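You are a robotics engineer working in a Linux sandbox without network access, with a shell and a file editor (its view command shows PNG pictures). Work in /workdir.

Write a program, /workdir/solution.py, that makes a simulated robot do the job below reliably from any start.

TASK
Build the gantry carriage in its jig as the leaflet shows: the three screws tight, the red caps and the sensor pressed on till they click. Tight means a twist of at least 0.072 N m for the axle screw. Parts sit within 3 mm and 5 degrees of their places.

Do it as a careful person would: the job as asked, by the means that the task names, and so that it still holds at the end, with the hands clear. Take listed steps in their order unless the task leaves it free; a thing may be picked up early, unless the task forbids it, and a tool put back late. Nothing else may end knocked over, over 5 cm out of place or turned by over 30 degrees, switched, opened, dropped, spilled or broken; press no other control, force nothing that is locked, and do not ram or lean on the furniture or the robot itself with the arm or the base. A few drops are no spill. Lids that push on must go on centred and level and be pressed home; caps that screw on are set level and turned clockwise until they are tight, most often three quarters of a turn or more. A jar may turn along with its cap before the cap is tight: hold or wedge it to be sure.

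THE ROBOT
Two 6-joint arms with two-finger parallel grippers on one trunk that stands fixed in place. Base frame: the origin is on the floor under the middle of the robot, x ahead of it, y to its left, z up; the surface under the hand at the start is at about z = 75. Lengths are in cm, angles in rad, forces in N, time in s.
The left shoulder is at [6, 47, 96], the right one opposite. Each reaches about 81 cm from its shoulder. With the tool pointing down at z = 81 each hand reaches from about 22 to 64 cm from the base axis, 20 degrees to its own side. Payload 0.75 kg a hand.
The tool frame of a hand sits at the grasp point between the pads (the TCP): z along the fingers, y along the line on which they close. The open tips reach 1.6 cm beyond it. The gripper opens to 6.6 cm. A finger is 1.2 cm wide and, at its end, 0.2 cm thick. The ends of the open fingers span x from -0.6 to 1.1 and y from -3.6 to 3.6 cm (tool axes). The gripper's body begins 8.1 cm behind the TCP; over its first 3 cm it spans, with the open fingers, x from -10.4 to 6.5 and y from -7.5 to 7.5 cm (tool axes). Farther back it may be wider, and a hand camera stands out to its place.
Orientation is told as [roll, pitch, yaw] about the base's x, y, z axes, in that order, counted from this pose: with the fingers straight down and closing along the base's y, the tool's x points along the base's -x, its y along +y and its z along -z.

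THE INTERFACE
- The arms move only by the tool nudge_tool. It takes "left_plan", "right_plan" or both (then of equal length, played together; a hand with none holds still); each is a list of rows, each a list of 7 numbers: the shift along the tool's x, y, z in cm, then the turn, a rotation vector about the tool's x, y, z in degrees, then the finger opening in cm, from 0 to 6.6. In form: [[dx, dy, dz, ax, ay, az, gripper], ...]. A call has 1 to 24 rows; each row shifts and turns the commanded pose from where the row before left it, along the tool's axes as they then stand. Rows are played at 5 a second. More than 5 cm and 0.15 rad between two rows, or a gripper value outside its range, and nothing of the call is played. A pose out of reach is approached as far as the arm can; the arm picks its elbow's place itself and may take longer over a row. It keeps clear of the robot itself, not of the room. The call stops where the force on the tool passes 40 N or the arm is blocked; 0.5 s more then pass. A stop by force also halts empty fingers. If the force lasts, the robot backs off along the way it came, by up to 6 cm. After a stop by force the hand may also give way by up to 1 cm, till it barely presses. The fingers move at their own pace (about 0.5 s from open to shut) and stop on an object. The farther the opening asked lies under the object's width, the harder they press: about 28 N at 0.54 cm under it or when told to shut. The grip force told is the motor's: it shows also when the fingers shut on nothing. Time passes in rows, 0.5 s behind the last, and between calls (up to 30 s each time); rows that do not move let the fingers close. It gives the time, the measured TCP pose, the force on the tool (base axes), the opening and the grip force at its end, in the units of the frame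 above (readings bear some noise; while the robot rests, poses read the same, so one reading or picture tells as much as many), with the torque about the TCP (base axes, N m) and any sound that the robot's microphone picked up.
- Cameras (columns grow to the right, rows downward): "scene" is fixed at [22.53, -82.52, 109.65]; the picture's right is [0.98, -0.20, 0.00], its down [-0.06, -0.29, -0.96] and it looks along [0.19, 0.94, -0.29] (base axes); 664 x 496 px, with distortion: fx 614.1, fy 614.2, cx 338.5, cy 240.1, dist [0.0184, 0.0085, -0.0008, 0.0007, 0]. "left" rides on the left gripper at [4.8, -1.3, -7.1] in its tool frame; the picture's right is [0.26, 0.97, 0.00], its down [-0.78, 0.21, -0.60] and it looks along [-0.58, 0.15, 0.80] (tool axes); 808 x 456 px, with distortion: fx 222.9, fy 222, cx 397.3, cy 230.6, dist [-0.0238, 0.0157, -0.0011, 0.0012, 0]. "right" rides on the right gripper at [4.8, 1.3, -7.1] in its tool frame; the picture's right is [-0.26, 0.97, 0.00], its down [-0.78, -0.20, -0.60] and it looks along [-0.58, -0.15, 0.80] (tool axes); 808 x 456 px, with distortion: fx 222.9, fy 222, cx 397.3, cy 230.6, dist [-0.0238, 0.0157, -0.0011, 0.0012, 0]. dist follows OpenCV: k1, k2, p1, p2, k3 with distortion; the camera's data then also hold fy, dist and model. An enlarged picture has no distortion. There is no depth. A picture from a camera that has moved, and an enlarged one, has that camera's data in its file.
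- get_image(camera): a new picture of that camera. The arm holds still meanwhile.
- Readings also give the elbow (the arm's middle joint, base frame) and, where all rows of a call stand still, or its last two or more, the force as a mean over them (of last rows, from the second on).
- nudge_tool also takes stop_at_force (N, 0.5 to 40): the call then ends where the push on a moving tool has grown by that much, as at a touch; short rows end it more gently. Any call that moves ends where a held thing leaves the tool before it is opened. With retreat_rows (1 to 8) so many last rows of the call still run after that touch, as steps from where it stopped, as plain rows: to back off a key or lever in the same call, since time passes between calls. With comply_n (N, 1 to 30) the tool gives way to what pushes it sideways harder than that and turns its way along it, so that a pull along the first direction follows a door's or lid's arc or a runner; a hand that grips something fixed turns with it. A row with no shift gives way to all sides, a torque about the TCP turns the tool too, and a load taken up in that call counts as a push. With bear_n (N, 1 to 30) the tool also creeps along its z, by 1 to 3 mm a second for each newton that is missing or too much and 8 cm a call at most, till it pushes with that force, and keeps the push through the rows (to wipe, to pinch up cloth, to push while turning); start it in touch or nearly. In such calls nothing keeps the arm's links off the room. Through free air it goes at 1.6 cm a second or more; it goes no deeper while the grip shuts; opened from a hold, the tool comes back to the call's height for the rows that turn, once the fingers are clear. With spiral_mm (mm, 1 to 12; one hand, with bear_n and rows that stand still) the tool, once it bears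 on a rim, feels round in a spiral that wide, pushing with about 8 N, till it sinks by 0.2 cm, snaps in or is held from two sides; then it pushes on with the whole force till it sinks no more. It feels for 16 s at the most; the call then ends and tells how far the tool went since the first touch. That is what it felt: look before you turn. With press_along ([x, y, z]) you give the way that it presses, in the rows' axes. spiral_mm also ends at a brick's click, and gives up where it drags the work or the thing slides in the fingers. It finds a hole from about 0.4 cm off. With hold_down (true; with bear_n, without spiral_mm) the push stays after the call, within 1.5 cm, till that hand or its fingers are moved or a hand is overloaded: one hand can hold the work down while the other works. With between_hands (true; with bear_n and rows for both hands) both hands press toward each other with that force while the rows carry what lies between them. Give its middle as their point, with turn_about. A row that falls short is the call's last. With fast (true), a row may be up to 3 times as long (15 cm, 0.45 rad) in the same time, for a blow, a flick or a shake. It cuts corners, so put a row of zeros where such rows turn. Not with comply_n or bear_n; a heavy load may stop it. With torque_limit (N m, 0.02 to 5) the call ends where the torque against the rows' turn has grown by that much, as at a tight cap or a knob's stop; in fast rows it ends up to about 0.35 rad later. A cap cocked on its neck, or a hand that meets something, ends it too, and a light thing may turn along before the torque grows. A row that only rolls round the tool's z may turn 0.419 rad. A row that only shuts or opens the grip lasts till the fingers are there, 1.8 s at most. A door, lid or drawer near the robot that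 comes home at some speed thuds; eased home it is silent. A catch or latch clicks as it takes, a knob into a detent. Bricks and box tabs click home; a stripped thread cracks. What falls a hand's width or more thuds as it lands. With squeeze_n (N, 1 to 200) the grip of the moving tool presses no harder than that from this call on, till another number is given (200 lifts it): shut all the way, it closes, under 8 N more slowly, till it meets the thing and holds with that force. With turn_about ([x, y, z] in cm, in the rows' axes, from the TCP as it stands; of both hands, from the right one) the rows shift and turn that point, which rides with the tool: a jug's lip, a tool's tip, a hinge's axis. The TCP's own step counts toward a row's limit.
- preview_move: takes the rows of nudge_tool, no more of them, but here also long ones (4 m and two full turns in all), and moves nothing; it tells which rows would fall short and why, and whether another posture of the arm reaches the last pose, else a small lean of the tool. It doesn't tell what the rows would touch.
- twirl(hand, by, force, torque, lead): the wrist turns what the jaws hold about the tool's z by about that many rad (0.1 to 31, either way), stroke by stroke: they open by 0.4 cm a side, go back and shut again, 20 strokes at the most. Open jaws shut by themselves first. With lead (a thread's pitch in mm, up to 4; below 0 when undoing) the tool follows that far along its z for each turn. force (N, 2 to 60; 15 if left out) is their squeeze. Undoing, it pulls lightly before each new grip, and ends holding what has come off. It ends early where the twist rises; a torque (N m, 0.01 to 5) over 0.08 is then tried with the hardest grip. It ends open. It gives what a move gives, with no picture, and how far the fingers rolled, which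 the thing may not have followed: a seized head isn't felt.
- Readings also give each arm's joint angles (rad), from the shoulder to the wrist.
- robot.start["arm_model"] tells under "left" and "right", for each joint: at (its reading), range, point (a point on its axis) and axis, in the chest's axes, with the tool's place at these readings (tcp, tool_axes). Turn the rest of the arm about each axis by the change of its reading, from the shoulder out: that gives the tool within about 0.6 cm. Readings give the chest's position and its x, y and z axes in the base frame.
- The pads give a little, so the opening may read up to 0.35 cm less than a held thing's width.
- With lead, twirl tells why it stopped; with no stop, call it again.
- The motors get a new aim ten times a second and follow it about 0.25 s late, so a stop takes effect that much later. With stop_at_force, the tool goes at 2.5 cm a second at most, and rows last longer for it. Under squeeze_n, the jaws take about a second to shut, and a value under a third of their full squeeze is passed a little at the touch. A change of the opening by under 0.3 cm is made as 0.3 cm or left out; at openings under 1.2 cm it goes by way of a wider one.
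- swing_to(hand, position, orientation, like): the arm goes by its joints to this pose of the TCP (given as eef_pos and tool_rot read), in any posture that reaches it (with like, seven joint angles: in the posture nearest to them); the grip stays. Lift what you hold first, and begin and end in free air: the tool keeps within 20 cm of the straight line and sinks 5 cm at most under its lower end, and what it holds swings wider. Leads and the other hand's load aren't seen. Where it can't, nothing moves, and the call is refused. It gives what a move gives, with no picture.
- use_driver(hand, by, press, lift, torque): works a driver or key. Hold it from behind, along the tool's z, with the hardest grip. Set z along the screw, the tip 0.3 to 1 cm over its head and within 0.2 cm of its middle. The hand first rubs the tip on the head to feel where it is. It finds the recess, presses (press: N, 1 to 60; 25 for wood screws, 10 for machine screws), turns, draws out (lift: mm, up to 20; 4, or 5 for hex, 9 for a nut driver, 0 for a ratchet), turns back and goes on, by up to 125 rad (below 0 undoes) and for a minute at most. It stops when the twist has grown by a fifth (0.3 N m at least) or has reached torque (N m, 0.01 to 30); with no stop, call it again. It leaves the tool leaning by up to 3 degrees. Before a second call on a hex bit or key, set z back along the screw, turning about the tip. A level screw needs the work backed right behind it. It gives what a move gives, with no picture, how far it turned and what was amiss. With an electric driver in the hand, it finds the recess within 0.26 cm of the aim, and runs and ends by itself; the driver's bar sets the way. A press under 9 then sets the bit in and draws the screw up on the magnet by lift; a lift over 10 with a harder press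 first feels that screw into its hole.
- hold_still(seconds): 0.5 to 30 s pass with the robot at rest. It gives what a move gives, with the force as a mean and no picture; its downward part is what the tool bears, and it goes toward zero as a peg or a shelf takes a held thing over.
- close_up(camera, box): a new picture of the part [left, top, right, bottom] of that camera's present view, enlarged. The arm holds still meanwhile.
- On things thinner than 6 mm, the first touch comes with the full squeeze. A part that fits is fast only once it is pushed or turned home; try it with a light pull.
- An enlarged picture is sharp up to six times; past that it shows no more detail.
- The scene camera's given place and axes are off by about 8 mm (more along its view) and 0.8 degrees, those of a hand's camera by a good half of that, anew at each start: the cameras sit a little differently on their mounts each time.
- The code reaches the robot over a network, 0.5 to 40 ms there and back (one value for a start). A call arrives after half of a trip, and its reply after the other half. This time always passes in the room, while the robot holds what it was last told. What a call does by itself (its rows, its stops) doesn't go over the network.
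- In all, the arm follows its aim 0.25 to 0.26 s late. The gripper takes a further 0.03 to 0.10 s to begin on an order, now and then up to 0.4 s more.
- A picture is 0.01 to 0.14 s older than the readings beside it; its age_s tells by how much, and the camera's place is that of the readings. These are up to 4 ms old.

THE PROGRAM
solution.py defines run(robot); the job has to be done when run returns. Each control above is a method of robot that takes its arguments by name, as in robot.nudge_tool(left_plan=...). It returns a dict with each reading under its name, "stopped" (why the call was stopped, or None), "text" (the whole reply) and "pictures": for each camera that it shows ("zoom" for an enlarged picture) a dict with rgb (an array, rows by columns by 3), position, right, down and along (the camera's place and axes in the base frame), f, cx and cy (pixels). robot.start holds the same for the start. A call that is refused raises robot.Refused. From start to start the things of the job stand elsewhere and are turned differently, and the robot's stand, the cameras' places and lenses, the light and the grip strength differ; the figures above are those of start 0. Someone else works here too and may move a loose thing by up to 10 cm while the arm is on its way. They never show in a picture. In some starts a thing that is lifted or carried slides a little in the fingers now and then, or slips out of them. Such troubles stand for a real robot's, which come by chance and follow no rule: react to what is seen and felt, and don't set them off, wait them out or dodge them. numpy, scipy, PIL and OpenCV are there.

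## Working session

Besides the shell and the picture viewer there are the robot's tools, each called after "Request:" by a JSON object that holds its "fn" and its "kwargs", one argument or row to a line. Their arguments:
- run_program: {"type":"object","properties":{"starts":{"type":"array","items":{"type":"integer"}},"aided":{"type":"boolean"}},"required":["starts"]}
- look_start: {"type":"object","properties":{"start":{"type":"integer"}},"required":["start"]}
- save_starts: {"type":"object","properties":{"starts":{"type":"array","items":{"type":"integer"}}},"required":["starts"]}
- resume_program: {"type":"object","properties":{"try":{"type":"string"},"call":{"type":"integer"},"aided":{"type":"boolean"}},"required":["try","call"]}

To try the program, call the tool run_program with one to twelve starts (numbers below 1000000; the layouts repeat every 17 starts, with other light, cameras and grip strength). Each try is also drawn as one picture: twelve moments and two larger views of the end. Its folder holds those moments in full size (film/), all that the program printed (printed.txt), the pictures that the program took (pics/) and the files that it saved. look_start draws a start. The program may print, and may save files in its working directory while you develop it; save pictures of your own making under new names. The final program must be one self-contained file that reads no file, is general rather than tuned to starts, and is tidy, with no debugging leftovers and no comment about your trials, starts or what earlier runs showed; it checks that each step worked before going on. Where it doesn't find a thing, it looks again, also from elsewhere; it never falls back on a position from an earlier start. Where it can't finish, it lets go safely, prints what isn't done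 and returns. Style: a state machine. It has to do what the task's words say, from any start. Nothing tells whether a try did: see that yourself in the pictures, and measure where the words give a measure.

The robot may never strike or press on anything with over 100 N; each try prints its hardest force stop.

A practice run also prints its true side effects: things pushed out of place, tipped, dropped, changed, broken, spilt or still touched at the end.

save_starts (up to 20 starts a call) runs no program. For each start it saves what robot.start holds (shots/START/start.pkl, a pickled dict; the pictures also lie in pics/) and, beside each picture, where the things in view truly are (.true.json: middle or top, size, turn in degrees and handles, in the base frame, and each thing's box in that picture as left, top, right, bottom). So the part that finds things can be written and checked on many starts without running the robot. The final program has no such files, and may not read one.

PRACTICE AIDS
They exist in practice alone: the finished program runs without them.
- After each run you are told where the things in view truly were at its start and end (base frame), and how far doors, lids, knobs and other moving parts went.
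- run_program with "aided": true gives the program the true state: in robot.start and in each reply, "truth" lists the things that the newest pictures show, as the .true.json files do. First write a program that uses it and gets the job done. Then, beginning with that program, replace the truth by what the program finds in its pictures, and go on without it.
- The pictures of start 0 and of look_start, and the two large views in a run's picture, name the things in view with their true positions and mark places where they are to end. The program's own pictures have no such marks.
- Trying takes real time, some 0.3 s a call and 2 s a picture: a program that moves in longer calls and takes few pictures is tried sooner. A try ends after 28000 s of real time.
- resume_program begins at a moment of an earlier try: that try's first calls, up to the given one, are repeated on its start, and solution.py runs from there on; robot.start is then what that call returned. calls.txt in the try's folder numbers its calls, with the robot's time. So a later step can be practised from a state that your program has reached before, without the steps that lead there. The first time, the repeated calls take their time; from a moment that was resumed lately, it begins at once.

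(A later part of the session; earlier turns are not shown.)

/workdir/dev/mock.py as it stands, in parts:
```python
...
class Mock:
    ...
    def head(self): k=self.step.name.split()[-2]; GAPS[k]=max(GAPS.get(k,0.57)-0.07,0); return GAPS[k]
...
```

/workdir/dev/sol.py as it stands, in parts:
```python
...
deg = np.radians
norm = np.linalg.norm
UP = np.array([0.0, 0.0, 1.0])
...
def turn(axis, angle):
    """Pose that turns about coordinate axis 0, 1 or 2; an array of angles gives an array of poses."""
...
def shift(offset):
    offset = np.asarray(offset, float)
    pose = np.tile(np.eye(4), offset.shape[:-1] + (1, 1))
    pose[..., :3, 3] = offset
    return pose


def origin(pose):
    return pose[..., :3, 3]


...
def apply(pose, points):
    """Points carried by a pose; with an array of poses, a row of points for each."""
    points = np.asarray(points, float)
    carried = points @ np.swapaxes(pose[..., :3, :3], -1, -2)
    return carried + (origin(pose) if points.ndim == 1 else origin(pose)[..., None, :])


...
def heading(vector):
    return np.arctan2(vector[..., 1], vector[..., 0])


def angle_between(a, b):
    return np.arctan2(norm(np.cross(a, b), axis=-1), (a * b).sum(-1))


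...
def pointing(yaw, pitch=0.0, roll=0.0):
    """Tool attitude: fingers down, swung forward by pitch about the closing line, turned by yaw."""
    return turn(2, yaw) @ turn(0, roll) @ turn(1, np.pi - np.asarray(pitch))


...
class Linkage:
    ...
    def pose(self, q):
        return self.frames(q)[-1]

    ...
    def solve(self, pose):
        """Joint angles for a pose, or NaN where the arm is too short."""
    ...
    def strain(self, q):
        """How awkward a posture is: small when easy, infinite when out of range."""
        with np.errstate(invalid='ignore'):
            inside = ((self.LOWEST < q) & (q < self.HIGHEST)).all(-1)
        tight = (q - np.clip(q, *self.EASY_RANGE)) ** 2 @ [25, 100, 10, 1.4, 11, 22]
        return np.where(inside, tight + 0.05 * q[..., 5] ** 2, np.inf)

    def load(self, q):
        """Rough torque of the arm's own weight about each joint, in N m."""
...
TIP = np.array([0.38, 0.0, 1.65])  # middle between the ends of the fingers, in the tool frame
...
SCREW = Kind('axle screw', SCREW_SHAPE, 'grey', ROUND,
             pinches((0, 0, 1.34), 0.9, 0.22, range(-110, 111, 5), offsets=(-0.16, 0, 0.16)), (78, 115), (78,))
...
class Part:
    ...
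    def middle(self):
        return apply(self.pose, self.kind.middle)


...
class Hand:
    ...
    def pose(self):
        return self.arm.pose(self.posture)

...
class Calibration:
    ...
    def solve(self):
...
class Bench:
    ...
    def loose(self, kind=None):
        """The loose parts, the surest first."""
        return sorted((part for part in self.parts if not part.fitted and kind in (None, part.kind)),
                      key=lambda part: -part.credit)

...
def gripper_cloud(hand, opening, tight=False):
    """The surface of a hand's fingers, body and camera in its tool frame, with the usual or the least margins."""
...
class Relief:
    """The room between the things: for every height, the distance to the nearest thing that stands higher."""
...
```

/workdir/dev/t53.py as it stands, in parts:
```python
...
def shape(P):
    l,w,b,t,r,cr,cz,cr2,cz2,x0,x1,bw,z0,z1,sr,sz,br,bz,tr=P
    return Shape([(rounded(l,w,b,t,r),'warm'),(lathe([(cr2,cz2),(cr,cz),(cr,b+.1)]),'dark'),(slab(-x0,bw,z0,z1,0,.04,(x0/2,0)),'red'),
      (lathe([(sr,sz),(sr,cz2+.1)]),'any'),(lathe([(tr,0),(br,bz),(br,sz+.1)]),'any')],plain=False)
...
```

```bash
cd /workdir/dev; cat rs; cat t63.py; cat bn.py; cat build.py; cat st.py; cat mock.py
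```

```text
#!/bin/bash
# rs RUN CALL 'until-expression' 'statement run first'
cd /workdir; python3 dev/build.py
if [ "$1" = 0 ]; then R=None; else R="('$1',$2)"; fi
cat > solution.py <<EOT
import sys; sys.path.insert(0,'/workdir/dev')
from dbg import *
def pre(A): ${4:-pass}
def run(robot): drive(robot,$R,until=lambda A:${3:-False},pre=pre)
EOT
from bn import *
from builtins import print
A=load('053_start152',143); B=A.bench; hands=A.hands
print(origin(B.jig)); print([(p.kind.name,p.middle.round(1).tolist()) for p in B.parts if p.middle[0]>50])
print({k:[j['range'] for j in v['joints']] if 'joints' in v else v for k,v in R0.start['arm_model'].items() if k=='left'})
s=min(B.loose(SCREW),key=lambda p:norm(p.middle[:2]-[62,-3.7])); print(s.middle,s.pose[:3,2])
for name,f in (('clear',plan_clearing),('drag',plan_dragging)):
  for hs in ([hands[0]],[hands[1]]):
    m=f(hs,Relief(B,s),s)
    if np.isfinite(m.cost):
        T=m.source@m.grasp.pose; print(name,m.hand.name,'%.1f'%m.cost,m.grasp.width,origin(m.target-m.source),'z',T[:3,2],'y',T[:3,1],'x',T[:3,0],np.degrees(m.hand.arm.solve(T)),m.hand.arm.strain(m.hand.arm.solve(T)),Relief(B,s).room(m.hand,m.hand.arm.solve(T)[None],gripper_cloud(m.hand,m.grasp.width+GAP,True)))
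    else: print(name,hs[0].name,'none')
rel=Relief(B,s); H=np.zeros(rel.distances.shape[1:])
for k,h in enumerate(rel.heights): H[rel.distances[k]>-1e9]+=0; H[rel.distances[k]<=0]=h
im=cv2.applyColorMap(np.clip(np.sqrt(H)*52,0,255).astype('u1'),cv2.COLORMAP_TURBO)[::-1,::-1]
c=((s.middle[:2]-rel.CORNER)/rel.CELL).astype(int); im=np.ascontiguousarray(im); cv2.circle(im,(im.shape[1]-1-int(c[1]),im.shape[0]-1-int(c[0])),2,(255,255,255),-1)
cv2.imwrite('/workdir/v/a.png',cv2.resize(im[:260,100:400],None,fx=4,fy=4,interpolation=0))
from dbg import *
import sol
sol.print=lambda *a:None
KN={k.name:k for k in KINDS}; BN=pickle.load(open('/workdir/dev/benches.pkl','rb'))
class R0: start=pickle.load(open('/workdir/shots/0/start.pkl','rb'))
def bench(L):
    d=BN[L]; B=Bench(d['jig']); B.parts=[Part(KN[n],p) for n,p in d['parts']]; B.carving.shown=d['shown']; B.carving.views=d['views']
    for p in B.parts: p.pose=p.kind.settled(p.pose,B.level)
    hands=[Hand(R0,'left'),Hand(R0,'right')]
    for h in hands: h.joints=parked(h)
    return hands,B
def built(B):
    return [Part(s.kind,(B.jig@shift(4.5*UP) if s.on_plate else B.jig)@s.place,True) for s in leaflet() if s.kind and s.gap is None]
import glob,sys
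s=''.join(open(f).read() for f in sorted(glob.glob('/workdir/dev/src/*.py'))).rstrip()+'\n'
open('/workdir/dev/sol.py','w').write(s)
if 'final' in sys.argv:
    open('/workdir/solution.py','w').write(''.join(l for l in s.splitlines(True) if not l.rstrip().endswith('# DEV')))
# per-run digest: attempts per part, recoveries
import sys,re,glob
for d in sorted(glob.glob(f'/workdir/runs/{sys.argv[1]}_*')):
    out=''; step=''
    for l in open(d+'/log.txt'):
        m=re.match(r'(PLAN|TAKE_STANCE) call \d+ t (\S+) w \d+ (.*)',l)
        if m and m[3]!=step:
            step=m[3]; w=step.split(); out+=' '+(w[0][:2].upper() if w[0] in('starting','tightening') else [x for x in w if x in('spacer','wheel','plate','screw','idler','cap','sensor')][-1][:2])
        if m:=re.match(r'\s+attempts (\d+)',l): out+=m[1]
        if 'move' in l and 'RELAY' in l: out+='R' if 'rough' in l else 'r'
        if l.startswith('DRAG'): out+='D'
        if l.startswith('RECOVER'): out+='!'
        if l.startswith('SEARCH'): out+='?'
        if l.startswith('PRESS'): out+='p'
        if l.startswith('SHIFT'): out+='s'
        if 'pinch gap' in l: out+='.'
        if 'bearing twist' in l: out+='b'
    print(d.split('start')[1],'L%d'%(int(d.split('start')[1])%17),re.sub(r'([.b])\1{2,}',lambda m:m[1]+'x%d'%len(m[0]),out))
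# dry run of the state machine on a kinematic stand-in: catches plain programming errors
import sys,traceback
from bn import *
import builtins
class Mock:
    class Refused(Exception): pass
    def __init__(s,start):
        s.start=start; s.pose={}; s.w={}; s.calls=0
        for n,side in(('left',1),('right',-1)):
            s.pose[n]=shift([29,45*side,103])@pointing(0); s.w[n]=0.
    def reply(s,stopped=None,text=''):
        s.calls+=1; r=dict(text=text,stopped=stopped,time_s=0,pictures={k:s.start['pictures']['left'] for k in('left','right','zoom')})
        for n in s.pose:
            r[n+'_eef_pos']=origin(s.pose[n]); r[n+'_tool_rot']=Rotation.from_matrix((s.pose[n]@pointing(0))[:3,:3]).as_euler('xyz')
            r[n+'_width']=s.w[n]; r[n+'_contact_force']=np.zeros(3); r[n+'_ft_torque']=np.zeros(3)
        return r
    def swing_to(s,hand,position,orientation,like):
        assert np.isfinite(position).all()
        p=shift(position); p[:3,:3]=Rotation.from_euler('xyz',orientation).as_matrix(); s.pose[hand]=p@pointing(0); return s.reply()
    def nudge_tool(s,left_plan=None,right_plan=None,**k):
        n='left' if left_plan else 'right'; rows=left_plan or right_plan; assert len(rows)<=24 and np.isfinite(rows).all()
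        for r in rows: s.pose[n]=s.pose[n]@from_twist(np.r_[deg(r[3:6]),r[:3]]); assert 0<=r[6]<=6.6
        g=rows[-1][6]; st=A.state.name
        if g==0 and st=='RUN_DOWN': g=0.77
        elif g==0 and A.move and st not in('PRESS','INSPECT','DRAG'): g=A.move.grasp.width-0.12
        s.w[n]=g
        return s.reply('torque' if 'torque_limit' in k else None,'click' if st=='PRESS' else '')
    def get_image(s,**k): return s.reply()
    close_up=get_image
for run in sys.argv[1:]:
    hands,B=bench(int(run)); R=Mock(pickle.load(open(f'/workdir/shots/0/start.pkl','rb'))); A=Assembly(R); A.bench=B; A.state=State.NEXT_STEP
    Picture.__init__=dbg_init=__import__('dbg')._init
    Picture.match=lambda self,shape,guess,*a,**k: Match(guess,0.9)
    Picture.match_screw=lambda self,guesses,*a,**k: Match(guesses[0],0.9)
    Picture.slide_onto=lambda *a,**k:(np.zeros(3),0,1)
    Bench.scan=lambda *a:None; Friction.offset=lambda *a:np.zeros(6); Hand.COMPLIANCE=Hand.COMPLIANCE*0.01
    GAPS={}
    sol.survey=lambda hands,bench,offset=0,near=None: near is not None and bench.parts.append(Part(A.part.kind,A.part.pose))
    from off import truth
    T=np.array([t['centre'] for t in truth(int(run)) if 'screw' in t['name']]).reshape(-1,3)
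    for p in B.loose(SCREW): p.credit=0.9 if len(T) and norm(T-p.middle,axis=1).min()<1.2 else 0.5 if norm((p.middle-origin(B.fittings[BAR_SHAPE]))[:2])>9 else 0.3
    def head(self): k=self.step.name.split()[-2]; GAPS[k]=max(GAPS.get(k,0.57)-0.07,0); return GAPS[k]
    Assembly.sight_head=head
    sol.print=lambda *a: builtins.print(*a) if a[0][0]!=' ' or a[0]=='    move' and (a[4] or float(a[5])>14) or 'no move' in a[0] else None
    for h in A.hands: h.read(R.reply()); h.anchor()
    t0=time.time(); seq=[]
    while A.state is not State.DONE: seq.append(A.state.name); A.advance()
    print(run,'left',len(A.steps),'calls',R.calls,'%.0fs'%(time.time()-t0),{k:v for k,v in Counter(seq).items() if k in('RECOVER','SEARCH','SET_DOWN','DRAG')},flush=True)
```

```bash
cd /workdir; grep -n "move\|screw\|felt\|dragged" runs/053_start152/log.txt | head -70; ls shots | head -30; ls runs/053_start152
```

```text
40:    identify axle screw 0.76 0.96 [30.06 -9.97 75.72] grey
53:    identify axle screw 0.95 0.99 [63.14 -3.66 75.41] grey
62:    identify axle screw 0.43 0.53 [30.22 15.48 75.72] grey
68:    identify axle screw 0.91 0.96 [ 32.09 -18.1   75.41] grey
79:    identify axle screw 0.91 0.27 [46.57 -7.88 75.41] grey
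90:    move right axle screw DRAG rough 37.0 [62.36 -3.57 75.24] [58.82 -0.03 75.24] tilts [51, 51]
109:    felt 0.05 [ 0.25 -2.44 -0.5 ]
110:    dragged [-7.26  9.55  0.2 ] [-3.1 -7.6  3.4]
116:    identify axle screw 0.93 1.00 [61.06 -1.17 75.41] grey
120:    move left axle screw RELAY rough 14.2 [61.03 -1.93 75.24] [49.24 28.46 75.24] tilts [46, 46]
141:    felt 0.07 [ 1.15 -0.35 -0.75]
146:laying the parts ready: the axle screw was not gripped
151:    move left axle screw RELAY rough 16.7 [60.97 -2.03 75.24] [39.64 18.19 75.24] tilts [46, 46]
175:    identify axle screw 0.71 0.50 [48.27 16.86 75.41] grey
181:    identify axle screw 0.96 1.00 [62.65 -3.73 75.41] grey
195:    identify axle screw 0.62 0.43 [ 46.01 -19.13  75.72] grey
207:    move right axle screw RELAY rough 27.5 [62.01 -3.86 75.24] [ 47.47 -30.09  75.24] tilts [38, 38]
232:    felt 0.07 [ 5.32 -3.02 -0.71]
239:laying the parts ready: the axle screw was not gripped
244:    move right axle screw RELAY rough 28.0 [62.   -3.87 75.24] [ 38.26 -32.69  75.24] tilts [43, 43]
255:    move left axle screw RELAY rough 6.1 [47.82 16.22 75.24] [42.09 25.38 75.24] tilts [6, 6]
277:    identify axle screw 0.68 0.51 [48.3  17.44 75.41] grey
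281:    identify axle screw 0.93 1.00 [62.78 -4.5  75.41] grey
291:    identify axle screw 0.52 0.16 [ 50.11 -13.84  75.41] grey
294:    identify axle screw 0.10 0.33 [ 50.12 -13.23  75.41] grey
317:    move right axle screw RELAY rough 35.4 [62.08 -4.36 75.24] [ 38.14 -32.66  75.24] tilts [38, 38]
340:    felt 1.09 [  4.6  -10.38 -10.91]
347:laying the parts ready: the axle screw was not gripped
352:    move right axle screw DRAG rough 50.1 [62.13 -4.27 75.24] [63.98 -5.04 75.24] tilts [48, 48]
374:    felt -0.09 [0.75 1.28 0.91]
375:    dragged [ 3.03 -4.38  0.58] [-12.   -9.7   4.7]
380:    identify axle screw 0.91 0.99 [62.88 -4.92 75.41] grey
387:    move right axle screw DRAG rough 52.2 [62.47 -5.09 75.24] [63.4  -5.47 75.24] tilts [54, 54]
406:    felt -0.07 [0.07 0.27 0.72]
407:    dragged [ 3.08 -5.21  0.54] [-11.3  -8.5   6.5]
412:    identify axle screw 0.92 0.99 [62.86 -4.88 75.41] grey
419:    move right axle screw DRAG rough 52.0 [62.38 -5.11 75.24] [63.3  -5.49 75.24] tilts [51, 51]
436:    felt -0.08 [ 1.44 -1.26  0.78]
437:    dragged [ 4.46 -5.06  0.59] [-10.9  -9.6   5.2]
442:    identify axle screw 0.73 0.95 [62.91 -4.94 75.72] grey
449:    move right axle screw DRAG rough 52.3 [63.9  -4.93 76.06] [64.6  -5.64 76.06] tilts [51, 51]
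460:    move left axle screw RELAY rough 6.2 [48.91 17.92 75.24] [38.77 36.12 75.24] tilts [6, 6]
477:    move left round spacer FIT  1.5 [47.43 34.15 75.02] [48.27 10.16 76.42] tilts [15, 15]
494:    unmoved 0.97
511:    move left round spacer FIT  2.4 [41.52 32.05 75.02] [48.33  1.76 76.42] tilts [25, 25]
528:    unmoved 0.87
544:    move left hexagon spacer FIT  1.6 [53.49 21.03 75.02] [41.1   5.91 76.42] tilts [20, 20]
561:    unmoved 0.99
579:    move left guide wheel FIT  0.8 [28.88 13.94 75.02] [48.27 10.16 77.42] tilts [15, 15]
588:    move left guide wheel FIT  0.8 [46.95 18.51 75.02] [48.27 10.16 77.42] tilts [15, 15]
607:    unmoved 0.68
624:    move left guide wheel FIT  3.5 [57.79  4.67 75.02] [48.33  1.76 77.42] tilts [30, 30]
631:    identify axle screw 0.96 0.97 [63.48 -5.47 75.41] grey
646:    unmoved 0.94
664:    no move for []
698:    move left guide wheel FIT  0.6 [30.6   6.11 75.02] [41.1   5.91 77.42] tilts [15, 15]
705:    identify axle screw 0.62 0.52 [32.43  7.11 75.41] grey
721:    unmoved 0.73
738:    move left round spacer FIT  1.5 [30.61 36.32 75.02] [48.27 10.16 78.52] tilts [15, 15]
758:    unmoved 0.79
774:    move left round spacer FIT  2.3 [55.5  32.62 75.02] [48.33  1.76 78.52] tilts [20, 20]
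792:    unmoved 0.95
808:    move left hexagon spacer FIT  1.8 [57.88 23.92 75.02] [41.1   5.91 78.52] tilts [15, 15]
826:    unmoved 0.98
842:    move left tool plate FIT  4.1 [30.76 24.68 75.02] [44.7   5.93 79.52] tilts [5, 5]
878:PLAN call 936 t 1110.0 w 1169 axle screw in the rear left post
879:    move right axle screw RELAY  10.2 [ 31.39 -18.1   75.24] [30.12 -2.96 75.24] tilts [13, 13]
896:    felt -0.06 [0.02 0.11 0.65]
909:PLAN call 964 t 1143.1 w 1198 axle screw in the rear left post
910:    move left axle screw FIT  3.6 [30.08 -3.04 75.24] [48.23 10.18 79.52] tilts [23, 55]
0
1
10
11
12
13
14
15
16
2
3
4
5
6
7
8
9
calls.txt
data.pkl
film
film.png
fr.pkl
img
log.txt
marks.pkl
pics
printed.txt
solution.py
wall.pkl
```

```bash
cd /workdir/dev; cat dbg.py; python3 t63.py; ls ../shots/16 ../shots/16/pics
```

```text
# development helpers (not part of the final program)
import os,sys,pickle,time,io,copy,traceback,zlib,builtins; sys.path.insert(0,'/workdir/dev')
import sol
from sol import *
np.set_printoptions(precision=2,suppress=True,linewidth=220)
LOG=[]; TEXT=[]; LIVE=[]; T0=time.time()
def log(*a):
    f=io.StringIO(); builtins.print(*a,file=f); TEXT.append(f.getvalue()); LIVE and LIVE[0].write(f.getvalue())
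sol.print=log
_init=Picture.__init__
def init(self,hand,data):
    _init(self,hand,data)
    if data is not hand.lens:
        d=dict(data); os.makedirs('img',exist_ok=True); cv2.imwrite('img/%d.jpg'%len(LOG),d['rgb'],[cv2.IMWRITE_JPEG_QUALITY,98,cv2.IMWRITE_JPEG_SAMPLING_FACTOR,cv2.IMWRITE_JPEG_SAMPLING_FACTOR_444]); d['rgb']=None
        self.index=len(LOG); LOG.append(dict(hand=hand.name,joints=hand.joints,opening=hand.opening,data=d,cal=hand.calibration,fits=[],time=hand.reply['time_s']))
        log('      pic #%d'%self.index)
Picture.__init__=init
NAMES={id(s):k.name for k in (*KINDS,DRIVER) for s in (k.shape,k.close_shape)}; NAMES[id(JIG)]='jig'
def note(self,name,m):
    if hasattr(self,'index'): LOG[self.index]['fits'].append((name,m.pose,m.score))
    return m
_match=Picture.match; _ms=Picture.match_screw
Picture.match=lambda self,shape,*a,**k: note(self,NAMES.get(id(shape),'fingers'),_match(self,shape,*a,**k))
Picture.match_screw=lambda self,*a,**k: note(self,'axle screw',_ms(self,*a,**k))
FR=[]; WALL=[]; TRUTH=[]; LIMIT=[900]
_learn=Friction.learn; _follow=Hand.follow
def follow(self,postures,push=None,stride=3.5):
    before=self.joints; aim0=self.aim; _follow(self,postures,push,stride)
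    FR.append(dict(hand=self.name,before=before,aim0=aim0,after=self.joints,aim=self.aim,push=push,want=postures[-1]-self.correction(self.joints),prev=postures[-2]-self.correction(self.joints) if len(postures)>1 else before,load=self.arm.load(self.joints),time=self.reply['time_s'],force=self.force))
Hand.follow=follow
SC=[0]
def SCENE(A,name,pose,half=42):
    if not SC[0]: return
    s=A.robot.start['pictures'].get('scene') or SC[1]; p=origin(pose)-np.array(s['position']); x=p@s['right']/(p@s['along'])*s['f']+s['cx']; y=p@s['down']/(p@s['along'])*s['f']+s['cy']
    r=A.robot.close_up(camera='scene',box=[int(max(x-half*1.33,0)),int(max(y-half,0)),int(min(x+half*1.33,663)),int(min(y+half,495))])['pictures']['zoom']
    n='sc%02d%s'%(SC[0],name); SC[0]+=1; cv2.imwrite(n+'.png',r['rgb'][:,:,::-1]); pickle.dump({k:v for k,v in r.items() if k!='rgb'},open(n+'.pkl','wb')); log('      scene',n)
sol.SCENE=SCENE
class Proxy:
    def __init__(s,robot,calls=0): s.robot=robot; s.calls=calls; s.start=robot.start; s.Refused=robot.Refused; s.time=0
    def __getattr__(s,name):
        def f(**k):
            if time.time()-T0>LIMIT[0]: raise RuntimeError('watchdog')
            s.calls+=1; t0=time.time(); r=getattr(s.robot,name)(**k); WALL.append((s.calls,name,r.get('time_s',s.time)-s.time,time.time()-t0)); s.time=r.get('time_s',s.time)
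            if r.get('truth') and r.get('pictures'): t=r['truth']; TRUTH.append((len(LOG),s.calls,t['things'] if isinstance(t,dict) else t))
            odd=[l for l in r['text'].splitlines() if not l.startswith(('time_s','left_','right_','chest ','left joints','right joints','stops so far','stopped in'))] if name in('nudge_tool','swing_to','hold_still') else []
            if odd or r['stopped']: log('      !!',s.calls,(r['stopped'] or '')[:70],odd)
            return r
        return f
class P(pickle.Pickler):
    def persistent_id(s,o):
        if isinstance(o,Proxy): return 'robot'
        if isinstance(o,Kind): return 'K'+o.name
        if isinstance(o,Shape) and o in dict(JIG_FITTINGS): return 'F%d'%list(dict(JIG_FITTINGS)).index(o)
        if isinstance(o,State): return 'S'+o.name
class U(pickle.Unpickler):
    def persistent_load(s,i): return s.proxy if i=='robot' else JIG_FITTINGS[int(i[1])][0] if i[0]=='F' else State[i[1:]] if i[0]=='S' else next(k for k in (*KINDS,DRIVER) if k.name==i[1:])
def dump(A):
    for h in A.hands: h.reply={k:v for k,v in h.reply.items() if k!='pictures'}; h.lens['rgb']=np.zeros_like(h.lens['rgb'])
    c=A.bench.carving; cells=c.cells; c.cells=None
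    f=io.BytesIO(); P(f).dump(A); c.cells=cells; return zlib.compress(f.getvalue(),1)
def load(run,call,proxy=None):
    u=U(io.BytesIO(zlib.decompress(pickle.load(open(f'/workdir/runs/{run}/marks.pkl','rb'))[call]))); u.proxy=proxy; A=u.load()
    A.bench.carving.cells=Carving(A.bench.level).cells
    S={x.name:x for x in leaflet()}; A.steps=list(S.values())[list(S).index(A.steps[0].name):] if A.steps else []; A.step=A.step and S[A.step.name]
    class R0: start=pickle.load(open(f'/workdir/runs/{run}/data.pkl','rb'))['start']
    F=Assembly(R0)
    if 'hand' not in vars(A) and A.move: A.hand,A.part=A.move.hand,A.move.part
    for h in A.hands:
        if h.friction.state.shape!=Friction().state.shape: h.friction=Friction()
    for new,old in ((F,A),*zip(F.hands,A.hands)):
        for k,v in vars(new).items():
            if not hasattr(old,k): setattr(old,k,v)
    return A
def drive(robot,resume=None,until=lambda A:False,extra=None,pre=None):
    LIVE.append(open('log.txt','w',buffering=1))
    R=Proxy(robot,resume[-1] if resume else 0); marks={}; A=load(*resume[:2],R) if resume else Assembly(R)
    if resume and len(resume)>2:
        for h in A.hands: h.read(robot.start); h.aim=h.resting_aim()
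    if resume:
        for h in A.hands: h.reply['time_s']=0
    SC.append(pickle.load(open(f'/workdir/runs/{resume[0]}/data.pkl','rb'))['start']['pictures']['scene'] if resume else None); robot.start.setdefault('pictures',{})
    if pre: pre(A)
    try:
        while A.state is not State.DONE and not until(A):
            if A.bench: marks[R.calls]=dump(A)
            log(A.state.name,'call',R.calls,'t',R.time,'w',round(time.time()-T0),A.step.name if A.step and A.state.name in('PLAN','TAKE_STANCE','AIM_DRIVER') else '')
            A.advance()
        if extra: marks[R.calls]=dump(A); log('EXTRA call',R.calls); extra(A)
    except Trouble as e: log('TROUBLE',e)
    except Exception: log(traceback.format_exc()[-900:])
    finally:
        pickle.dump(marks,open('marks.pkl','wb')); pickle.dump(FR,open('fr.pkl','wb')); pickle.dump(WALL,open('wall.pkl','wb'))
        start=dict(robot.start)
        if resume: start=pickle.load(open(f'/workdir/runs/{resume[0]}/data.pkl','rb'))['start']
        pickle.dump(dict(pics=LOG,start=start,truth=TRUTH,**(dict(parts=[(p.kind.name,p.pose) for p in A.bench.parts],jig=A.bench.jig,heights=A.bench.carving.heights(A.bench.things())) if A.bench else dict(jig=None))),open('data.pkl','wb'))
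        print('left',len(A.steps),A.state.name,'calls',R.calls,'cpu',round(time.process_time()),'wall',round(time.time()-T0),'recov',sum(t.startswith('RECOVER') for t in TEXT),'|',TEXT[-1].strip()[-150:])
[44.7   5.93 75.02]
[('hexagon spacer', [53.5, 21.2, 75.5]), ('round spacer', [55.6, 32.8, 75.5]), ('hexagon spacer', [57.8, 23.9, 75.5]), ('guide wheel', [57.8, 4.8, 75.6]), ('axle screw', [63.1, -3.5, 75.4])]
{'left': {'at': [0.90111, 0.27157, 0.00017, 1.3446, 0.00035, 1.54706, 0.89692], 'range': [[-3.05433, 3.05433], [-1.81514, 1.22173], [0.0, 0.0], [0.03491, 3.10669], [-3.05433, 3.05433], [-1.8326, 2.19911], [-3.05433, 3.05433]], 'point': [[6.0, 47.0, -4.8], [6.0, 47.0, 0.0], [6.0, 47.0, 0.0], [14.56, 36.19, 27.3], [26.96, 20.53, 26.4], [33.16, 12.7, 25.95], [33.02, 12.87, 15.47]], 'axis': [[0.0, 0.0, -1.0], [0.784, 0.6208, 0.0], [0.0, 0.0, 0.0], [0.784, 0.6208, 0.0], [-0.6201, 0.7832, 0.0453], [0.784, 0.6208, -0.0003], [0.0136, -0.0167, 0.9998]], 'slides': [False, False, False, False, False, False, False], 'tcp': [32.9, 13.03, 5.98], 'tool_axes': [[-0.9999, 0.0032, 0.0129], [0.0034, 0.9999, 0.0167], [-0.0128, 0.0167, -0.9998]]}}
[63.14 -3.52 75.41] [0.98 0.06 0.21]
clear left none
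clear right none
drag left none
drag right 40.9 -0.9 [-4.24  4.24  0.  ] z [ 0.76  0.16 -0.63] y [-0.5   0.76 -0.41] x [-0.41 -0.63 -0.66] [ 42.95  67.85  46.53 -53.29  29.9   37.97] 2.6669041112561476 [-0.43]
../shots/16:
pics
start.pkl

../shots/16/pics:
000_left.json
000_left.png
000_left.true.json
000_right.json
000_right.png
000_right.true.json
000_scene.json
000_scene.png
000_scene.true.json
```

View /workdir/v/a.png

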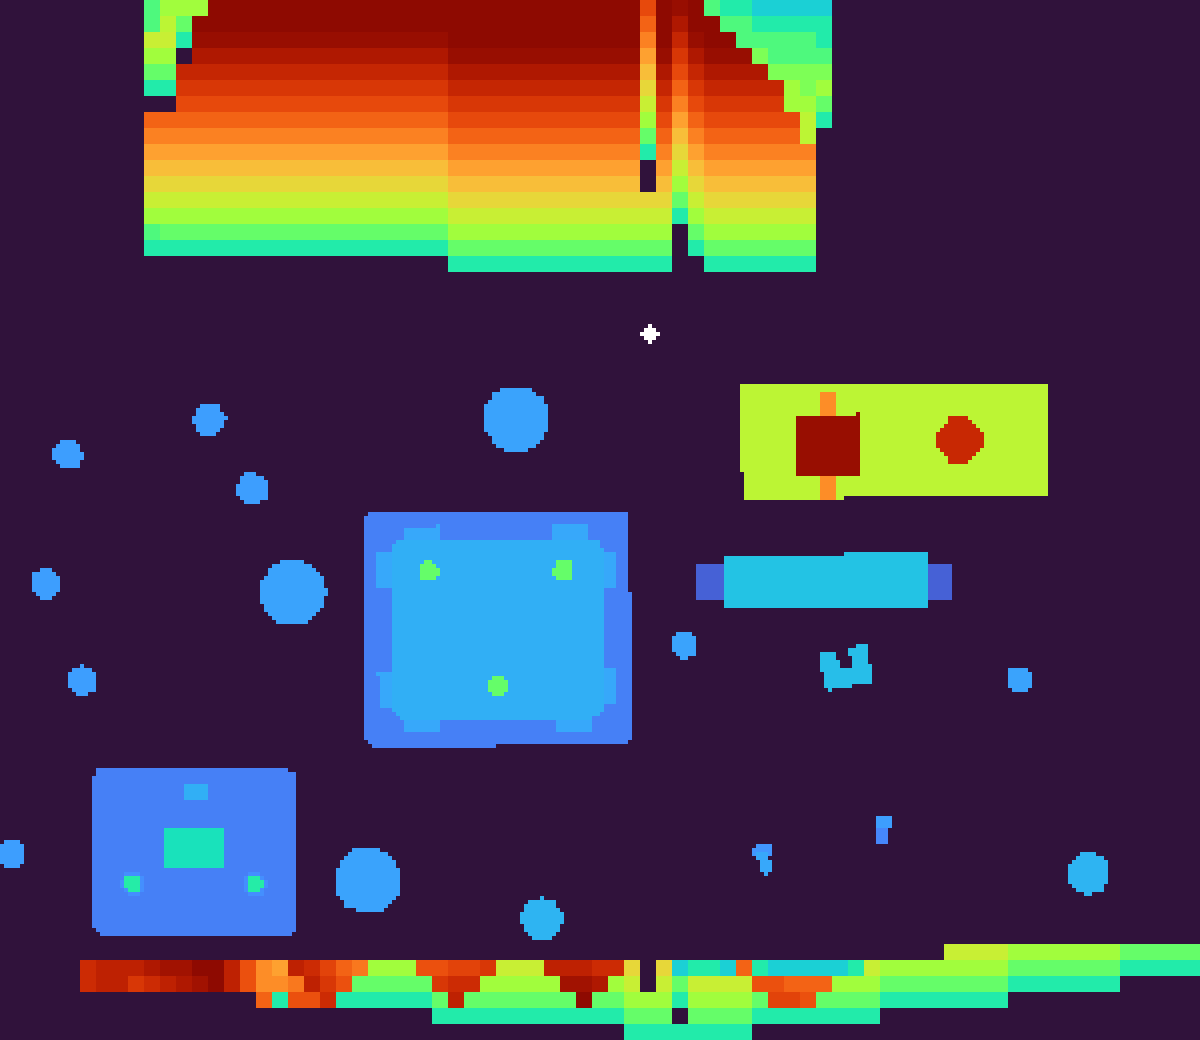

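```bash
cd /workdir; python3 -c "
import cv2,numpy as np
a=[cv2.imread('shots/16/pics/000_%s.png'%n) for n in ('scene','left','right')]
a=[cv2.resize(x,None,fx=1000/x.shape[1],fy=1000/x.shape[1]) for x in a]
cv2.imwrite('v/b.png',np.vstack(a))"; python3 - <<'E'
import json
d=json.load(open('/workdir/shots/16/pics/000_right.true.json'))
for t in (d if isinstance(d,list) else d['things']): print({k:v for k,v in t.items() if k!='box'})
E
```

```text
{'name': 'round spacer', 'centre': [47.5, 34.3, 75.5], 'size': [1.6, 1.6, 1.0], 'yaw': -3.0, 'tilt': 0, 'foot_top_z': [75.0, 76.0]}
{'name': 'round spacer', 'centre': [41.5, 32.1, 75.5], 'size': [1.6, 1.6, 1.0], 'yaw': -117.0, 'tilt': 0, 'foot_top_z': [75.0, 76.0]}
{'name': 'hexagon spacer', 'centre': [57.6, 23.7, 75.5], 'size': [2.0, 1.7, 1.0], 'yaw': -85.0, 'tilt': 0, 'foot_top_z': [75.0, 76.0]}
{'name': 'round spacer', 'centre': [55.5, 32.9, 75.5], 'size': [1.6, 1.6, 1.0], 'yaw': 65.0, 'tilt': 0, 'foot_top_z': [75.0, 76.0]}
{'name': 'round spacer', 'centre': [30.5, 36.2, 75.5], 'size': [1.6, 1.6, 1.0], 'yaw': 46.0, 'tilt': 0, 'foot_top_z': [75.0, 76.0]}
{'name': 'hexagon spacer', 'centre': [53.2, 20.9, 75.5], 'size': [2.0, 1.7, 1.0], 'yaw': -128.0, 'tilt': 0, 'foot_top_z': [75.0, 76.0]}
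{'name': 'guide wheel', 'centre': [28.9, 13.8, 75.5], 'size': [3.9, 3.9, 1.1], 'yaw': -173.0, 'tilt': 0, 'foot_top_z': [75.0, 76.1]}
{'name': 'guide wheel', 'centre': [57.5, 4.5, 75.5], 'size': [3.9, 3.9, 1.1], 'yaw': -122.0, 'tilt': 0, 'foot_top_z': [75.0, 76.1]}
{'name': 'guide wheel', 'centre': [46.7, 18.4, 75.5], 'size': [3.9, 3.9, 1.1], 'yaw': -160.0, 'tilt': 0, 'foot_top_z': [75.0, 76.1]}
{'name': 'tool plate', 'centre': [30.7, 24.7, 76.6], 'size': [12.4, 10.4, 3.1], 'yaw': -91.0, 'tilt': 0, 'foot_top_z': [75.0, 78.1]}
{'name': 'belt idler', 'centre': [29.0, -31.0, 75.7], 'size': [2.4, 2.4, 1.4], 'yaw': -83.0, 'tilt': 0, 'foot_top_z': [75.0, 76.4]}
{'name': 'belt idler', 'centre': [26.4, 3.2, 75.7], 'size': [2.4, 2.4, 1.4], 'yaw': -70.0, 'tilt': 0, 'foot_top_z': [75.0, 76.4]}
{'name': 'axle screw', 'centre': [29.9, -10.5, 75.3], 'size': [0.9, 0.9, 1.6], 'yaw': -41.0, 'tilt': 78, 'foot_top_z': [74.6, 76.1]}
{'name': 'axle screw', 'centre': [31.8, -18.2, 75.3], 'size': [0.9, 0.9, 1.6], 'yaw': 83.0, 'tilt': 78, 'foot_top_z': [74.6, 76.1]}
{'name': 'axle screw', 'centre': [62.8, -3.7, 75.3], 'size': [0.9, 0.9, 1.6], 'yaw': 88.0, 'tilt': 78, 'foot_top_z': [74.6, 76.1]}
{'name': 'idler cap', 'centre': [41.3, -26.8, 75.5], 'size': [1.4, 1.4, 1.1], 'yaw': -132.0, 'tilt': 0, 'foot_top_z': [75.0, 76.1]}
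```

View /workdir/v/b.png

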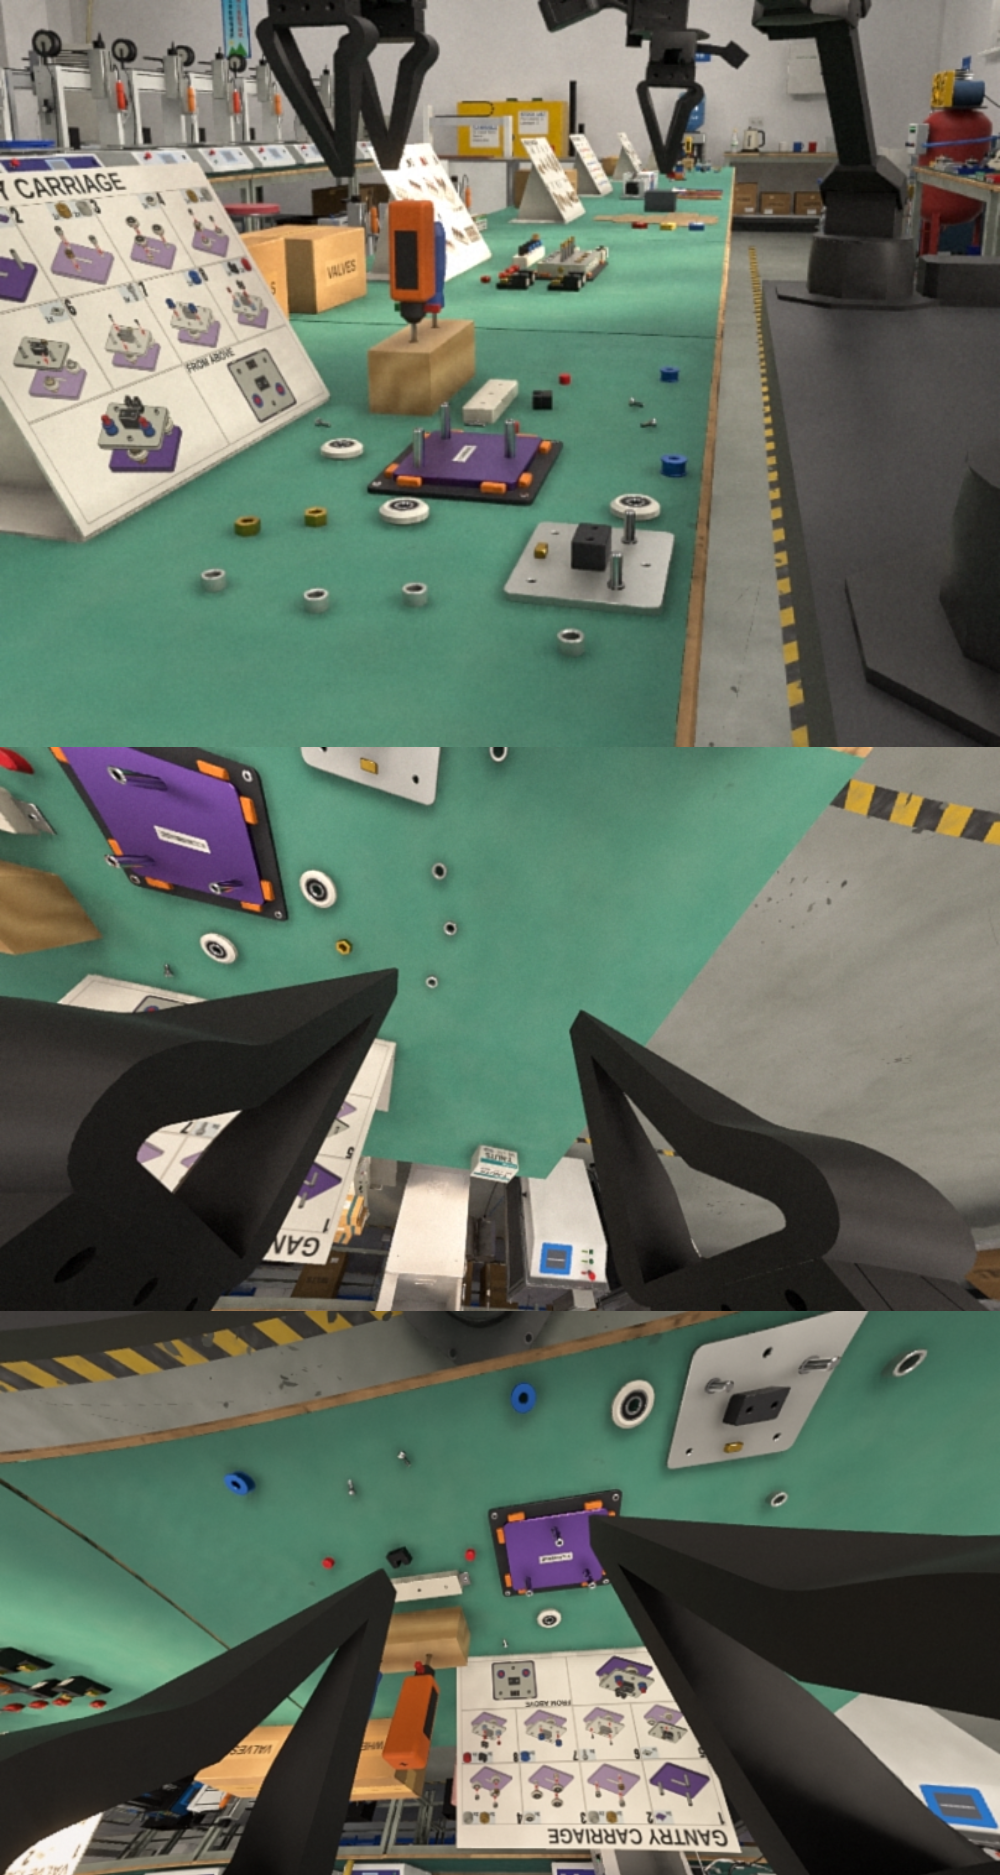

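```bash
cd /workdir/dev; cat > t64.py <<'E'
from bn import *
from builtins import print
A=load('053_start152',143); B=A.bench; hands=A.hands
s=min(B.loose(SCREW),key=lambda p:norm(p.middle[:2]-[62,-3.7]))
print({len(k.solids):origin(v) for k,v in B.fittings.items()})
for xy in ((62.8,-3.7),(62,-3.8),(61,-1.9)):
  s.pose=shift(np.r_[xy-s.middle[:2],0])@s.pose
  rel=Relief(B,s); head=apply(s.pose,1.35*UP); head[2]=75.15
  for h in hands:
    sw,le,sp=deg(np.mgrid[-60:61:3,20:60:1.5,0:360:5]).reshape(3,-1)
    att=pointing(heading(head-h.arm.shoulder)+sw,le)@turn(2,sp)
    tools=shift(head+0.2*UP)@att@shift(-TIP); q=h.arm.solve(tools); st=h.arm.strain(q); ok=np.isfinite(st)
    if not ok.any(): print(xy,h.name,'none'); continue
    tools,q,st=tools[ok],q[ok],st[ok]
    room=np.concatenate([rel.room(h,x,gripper_cloud(h,1.6,True)) for x in np.array_split(q,20) if len(x)])
    roll=np.degrees(np.arcsin(abs(tools[:,2,1]))); ask=np.degrees(np.arcsin(abs(tools[:,:3,1]@s.pose[:3,2])))
    print(xy,h.name)
    for r0,r1 in ((0,6),(6,12),(12,20),(20,30),(30,60)):
      row=[]
      for a0,a1 in ((0,10),(10,20),(20,35),(35,60),(60,90)):
        m=(roll>=r0)&(roll<r1)&(ask>=a0)&(ask<a1)
        if m.any(): k=np.flatnonzero(m)[(room[m]-0.02*st[m]).argmax()]; row.append('%5.2f s%4.1f t%2.0f'%(room[k],st[k],np.degrees(angle_between(tools[k,:3,2],-UP))))
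        else: row.append(' '*15)
      print('  roll',r0,r1,'|'.join(row))
E
python3 t64.py
```

```text
{5: array([ 56.47, -18.98,  75.02]), 2: array([ 47.64, -14.55,  75.02])}
(62.8, -3.7) left none
(62.8, -3.7) right
  roll 0 6 -0.93 s 1.9 t53|-0.93 s 1.7 t50|-0.68 s 2.6 t41|-1.05 s 2.5 t50|-3.90 s 2.5 t48
  roll 6 12 -0.93 s 1.8 t50|-0.93 s 1.8 t50|-0.78 s 2.8 t41|-0.78 s 2.3 t43|-3.65 s 3.5 t41
  roll 12 20 -0.93 s 1.8 t50|-0.93 s 1.9 t44|-0.79 s 3.1 t46|-0.79 s 2.1 t44|-1.60 s 2.4 t41
  roll 20 30 -0.93 s 1.7 t50|-0.93 s 1.7 t50|-0.80 s 3.0 t48|-0.80 s 1.9 t48|-0.93 s 1.9 t44
  roll 30 60 -0.93 s 2.0 t47|-0.93 s 1.7 t52|-0.93 s 1.7 t52|-0.82 s 1.9 t53|-0.93 s 1.8 t46
(62, -3.8) left none
(62, -3.8) right
  roll 0 6 -0.93 s 1.3 t50|-0.93 s 1.3 t48|-0.93 s 1.3 t47|-0.78 s 3.4 t36|-3.65 s 3.0 t50
  roll 6 12 -0.93 s 1.3 t48|-0.93 s 1.3 t47|-0.78 s 3.3 t39|-0.78 s 3.4 t36|-2.90 s 3.7 t35
  roll 12 20 -0.93 s 1.3 t48|-0.93 s 1.4 t43|-0.79 s 1.8 t46|-0.79 s 1.5 t46|-0.93 s 2.5 t36
  roll 20 30 -0.93 s 1.3 t48|-0.93 s 1.2 t48|-0.80 s 1.8 t48|-0.80 s 1.3 t48|-0.93 s 1.4 t43
  roll 30 60 -0.93 s 1.6 t46|-0.93 s 1.3 t52|-0.82 s 1.9 t53|-0.80 s 1.8 t46|-0.93 s 1.3 t44
(61, -1.9) left
  roll 0 6                |               |-0.78 s 4.1 t53|-0.78 s 4.1 t56|               
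  roll 6 12                |               |-0.79 s 4.1 t53|-0.79 s 4.1 t54|-0.79 s 4.1 t53
  roll 12 20                |-0.80 s 4.1 t54|-0.80 s 4.1 t54|-0.80 s 4.1 t54|-0.80 s 4.1 t56
  roll 20 30 -0.81 s 4.1 t54|-0.80 s 4.2 t50|-0.81 s 4.1 t54|-0.81 s 4.1 t54|-0.80 s 4.2 t50
  roll 30 60 -0.81 s 4.2 t50|-0.82 s 4.1 t52|-0.81 s 4.1 t52|-0.81 s 4.2 t50|-0.81 s 4.2 t50
(61, -1.9) right
  roll 0 6 -0.93 s 1.8 t53|-0.93 s 1.5 t50|-0.93 s 1.5 t50|-0.43 s 3.2 t38|-3.90 s 3.0 t45
  roll 6 12 -0.93 s 1.5 t50|-0.93 s 1.5 t48|-0.79 s 1.9 t44|-0.78 s 1.6 t44|-1.60 s 3.8 t36
  roll 12 20 -0.93 s 1.5 t50|-0.93 s 1.6 t44|-0.79 s 1.6 t48|-0.79 s 1.5 t48|-0.93 s 1.6 t44
  roll 20 30 -0.93 s 1.5 t50|-0.93 s 1.5 t50|-0.80 s 2.1 t50|-0.80 s 1.5 t50|-0.93 s 1.6 t44
  roll 30 60 -0.93 s 1.6 t44|-0.93 s 1.5 t50|-0.81 s 1.6 t45|-0.80 s 1.7 t45|-0.93 s 1.6 t46
```

```bash
cd /workdir/dev; sed -i 's|tools=shift(head+0.2\*UP)@att@shift(-TIP);|low=apply(att,fingers(1.6,0.02).points-TIP)[...,2].min(1); tools=shift(head*[1,1,0]+np.outer(B.level+0.1-low,UP))@att@shift(-TIP);|' t64.py; python3 t64.py
```

```text
{5: array([ 56.47, -18.98,  75.02]), 2: array([ 47.64, -14.55,  75.02])}
(62.8, -3.7) left none
(62.8, -3.7) right
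  roll 0 6 -0.93 s 1.7 t53|-0.93 s 1.7 t52|-0.68 s 2.5 t41|-1.05 s 2.5 t50|-3.40 s 2.9 t52
  roll 6 12 -0.93 s 1.6 t50|-0.93 s 1.6 t50|-0.68 s 2.7 t41|-0.43 s 3.4 t40|-3.40 s 2.9 t52
  roll 12 20 -0.93 s 1.6 t50|-0.93 s 1.7 t44|-0.18 s 2.7 t48|-0.43 s 2.7 t44|-0.95 s 3.9 t36
  roll 20 30 -0.93 s 1.5 t50|-0.93 s 1.5 t50| 0.32 s 2.9 t52| 0.07 s 2.3 t50|-0.93 s 1.7 t44
  roll 30 60 -0.93 s 1.8 t47|-0.93 s 1.5 t52| 0.07 s 2.4 t56| 0.07 s 2.9 t52|-0.93 s 1.6 t46
(62, -3.8) left none
(62, -3.8) right
  roll 0 6 -0.93 s 1.2 t50|-0.93 s 1.2 t48|-0.93 s 1.2 t47|-0.68 s 3.3 t36|-3.65 s 2.9 t50
  roll 6 12 -0.93 s 1.2 t48|-0.93 s 1.2 t47|-0.43 s 3.3 t43|-0.68 s 3.3 t36|-2.90 s 3.6 t35
  roll 12 20 -0.93 s 1.1 t50|-0.93 s 1.3 t43| 0.07 s 2.6 t47| 0.07 s 3.1 t41|-0.93 s 2.3 t36
  roll 20 30 -0.93 s 1.1 t48|-0.93 s 1.1 t50| 0.57 s 2.8 t50| 0.37 s 3.0 t46|-0.93 s 1.2 t43
  roll 30 60 -0.93 s 1.5 t46|-0.93 s 1.1 t52| 0.57 s 2.3 t54| 0.62 s 2.6 t52|-0.93 s 1.2 t44
(61, -1.9) left
  roll 0 6                |               | 0.82 s 4.0 t52| 2.82 s 4.1 t50|               
  roll 6 12                | 1.07 s 3.9 t53| 1.67 s 3.9 t52| 2.56 s 3.9 t53| 0.92 s 4.0 t50
  roll 12 20                | 1.37 s 3.9 t50| 2.17 s 3.9 t52| 2.22 s 4.0 t50| 1.17 s 3.9 t52
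  roll 20 30  1.42 s 3.8 t50| 1.37 s 3.9 t50| 1.57 s 3.9 t50| 0.82 s 3.9 t52| 1.37 s 3.8 t53
  roll 30 60  1.89 s 3.9 t50| 2.14 s 4.0 t48| 2.35 s 3.9 t48| 2.06 s 4.0 t48| 1.47 s 3.9 t52
(61, -1.9) right
  roll 0 6 -0.93 s 1.7 t53|-0.93 s 1.4 t50|-0.93 s 1.4 t50|-0.43 s 3.1 t38|-3.90 s 2.9 t45
  roll 6 12 -0.93 s 1.4 t50|-0.93 s 1.4 t48| 1.07 s 3.4 t43| 0.72 s 3.0 t40|-1.60 s 3.6 t36
  roll 12 20 -0.93 s 1.4 t50|-0.93 s 1.5 t44| 1.22 s 2.7 t44| 1.47 s 3.4 t43|-0.93 s 1.5 t44
  roll 20 30 -0.93 s 1.3 t50|-0.93 s 1.3 t50| 0.92 s 1.6 t53| 1.42 s 2.2 t46|-0.93 s 1.4 t44
  roll 30 60 -0.93 s 1.4 t44|-0.93 s 1.3 t50| 0.32 s 2.2 t52| 1.07 s 1.4 t52|-0.93 s 1.4 t46
```

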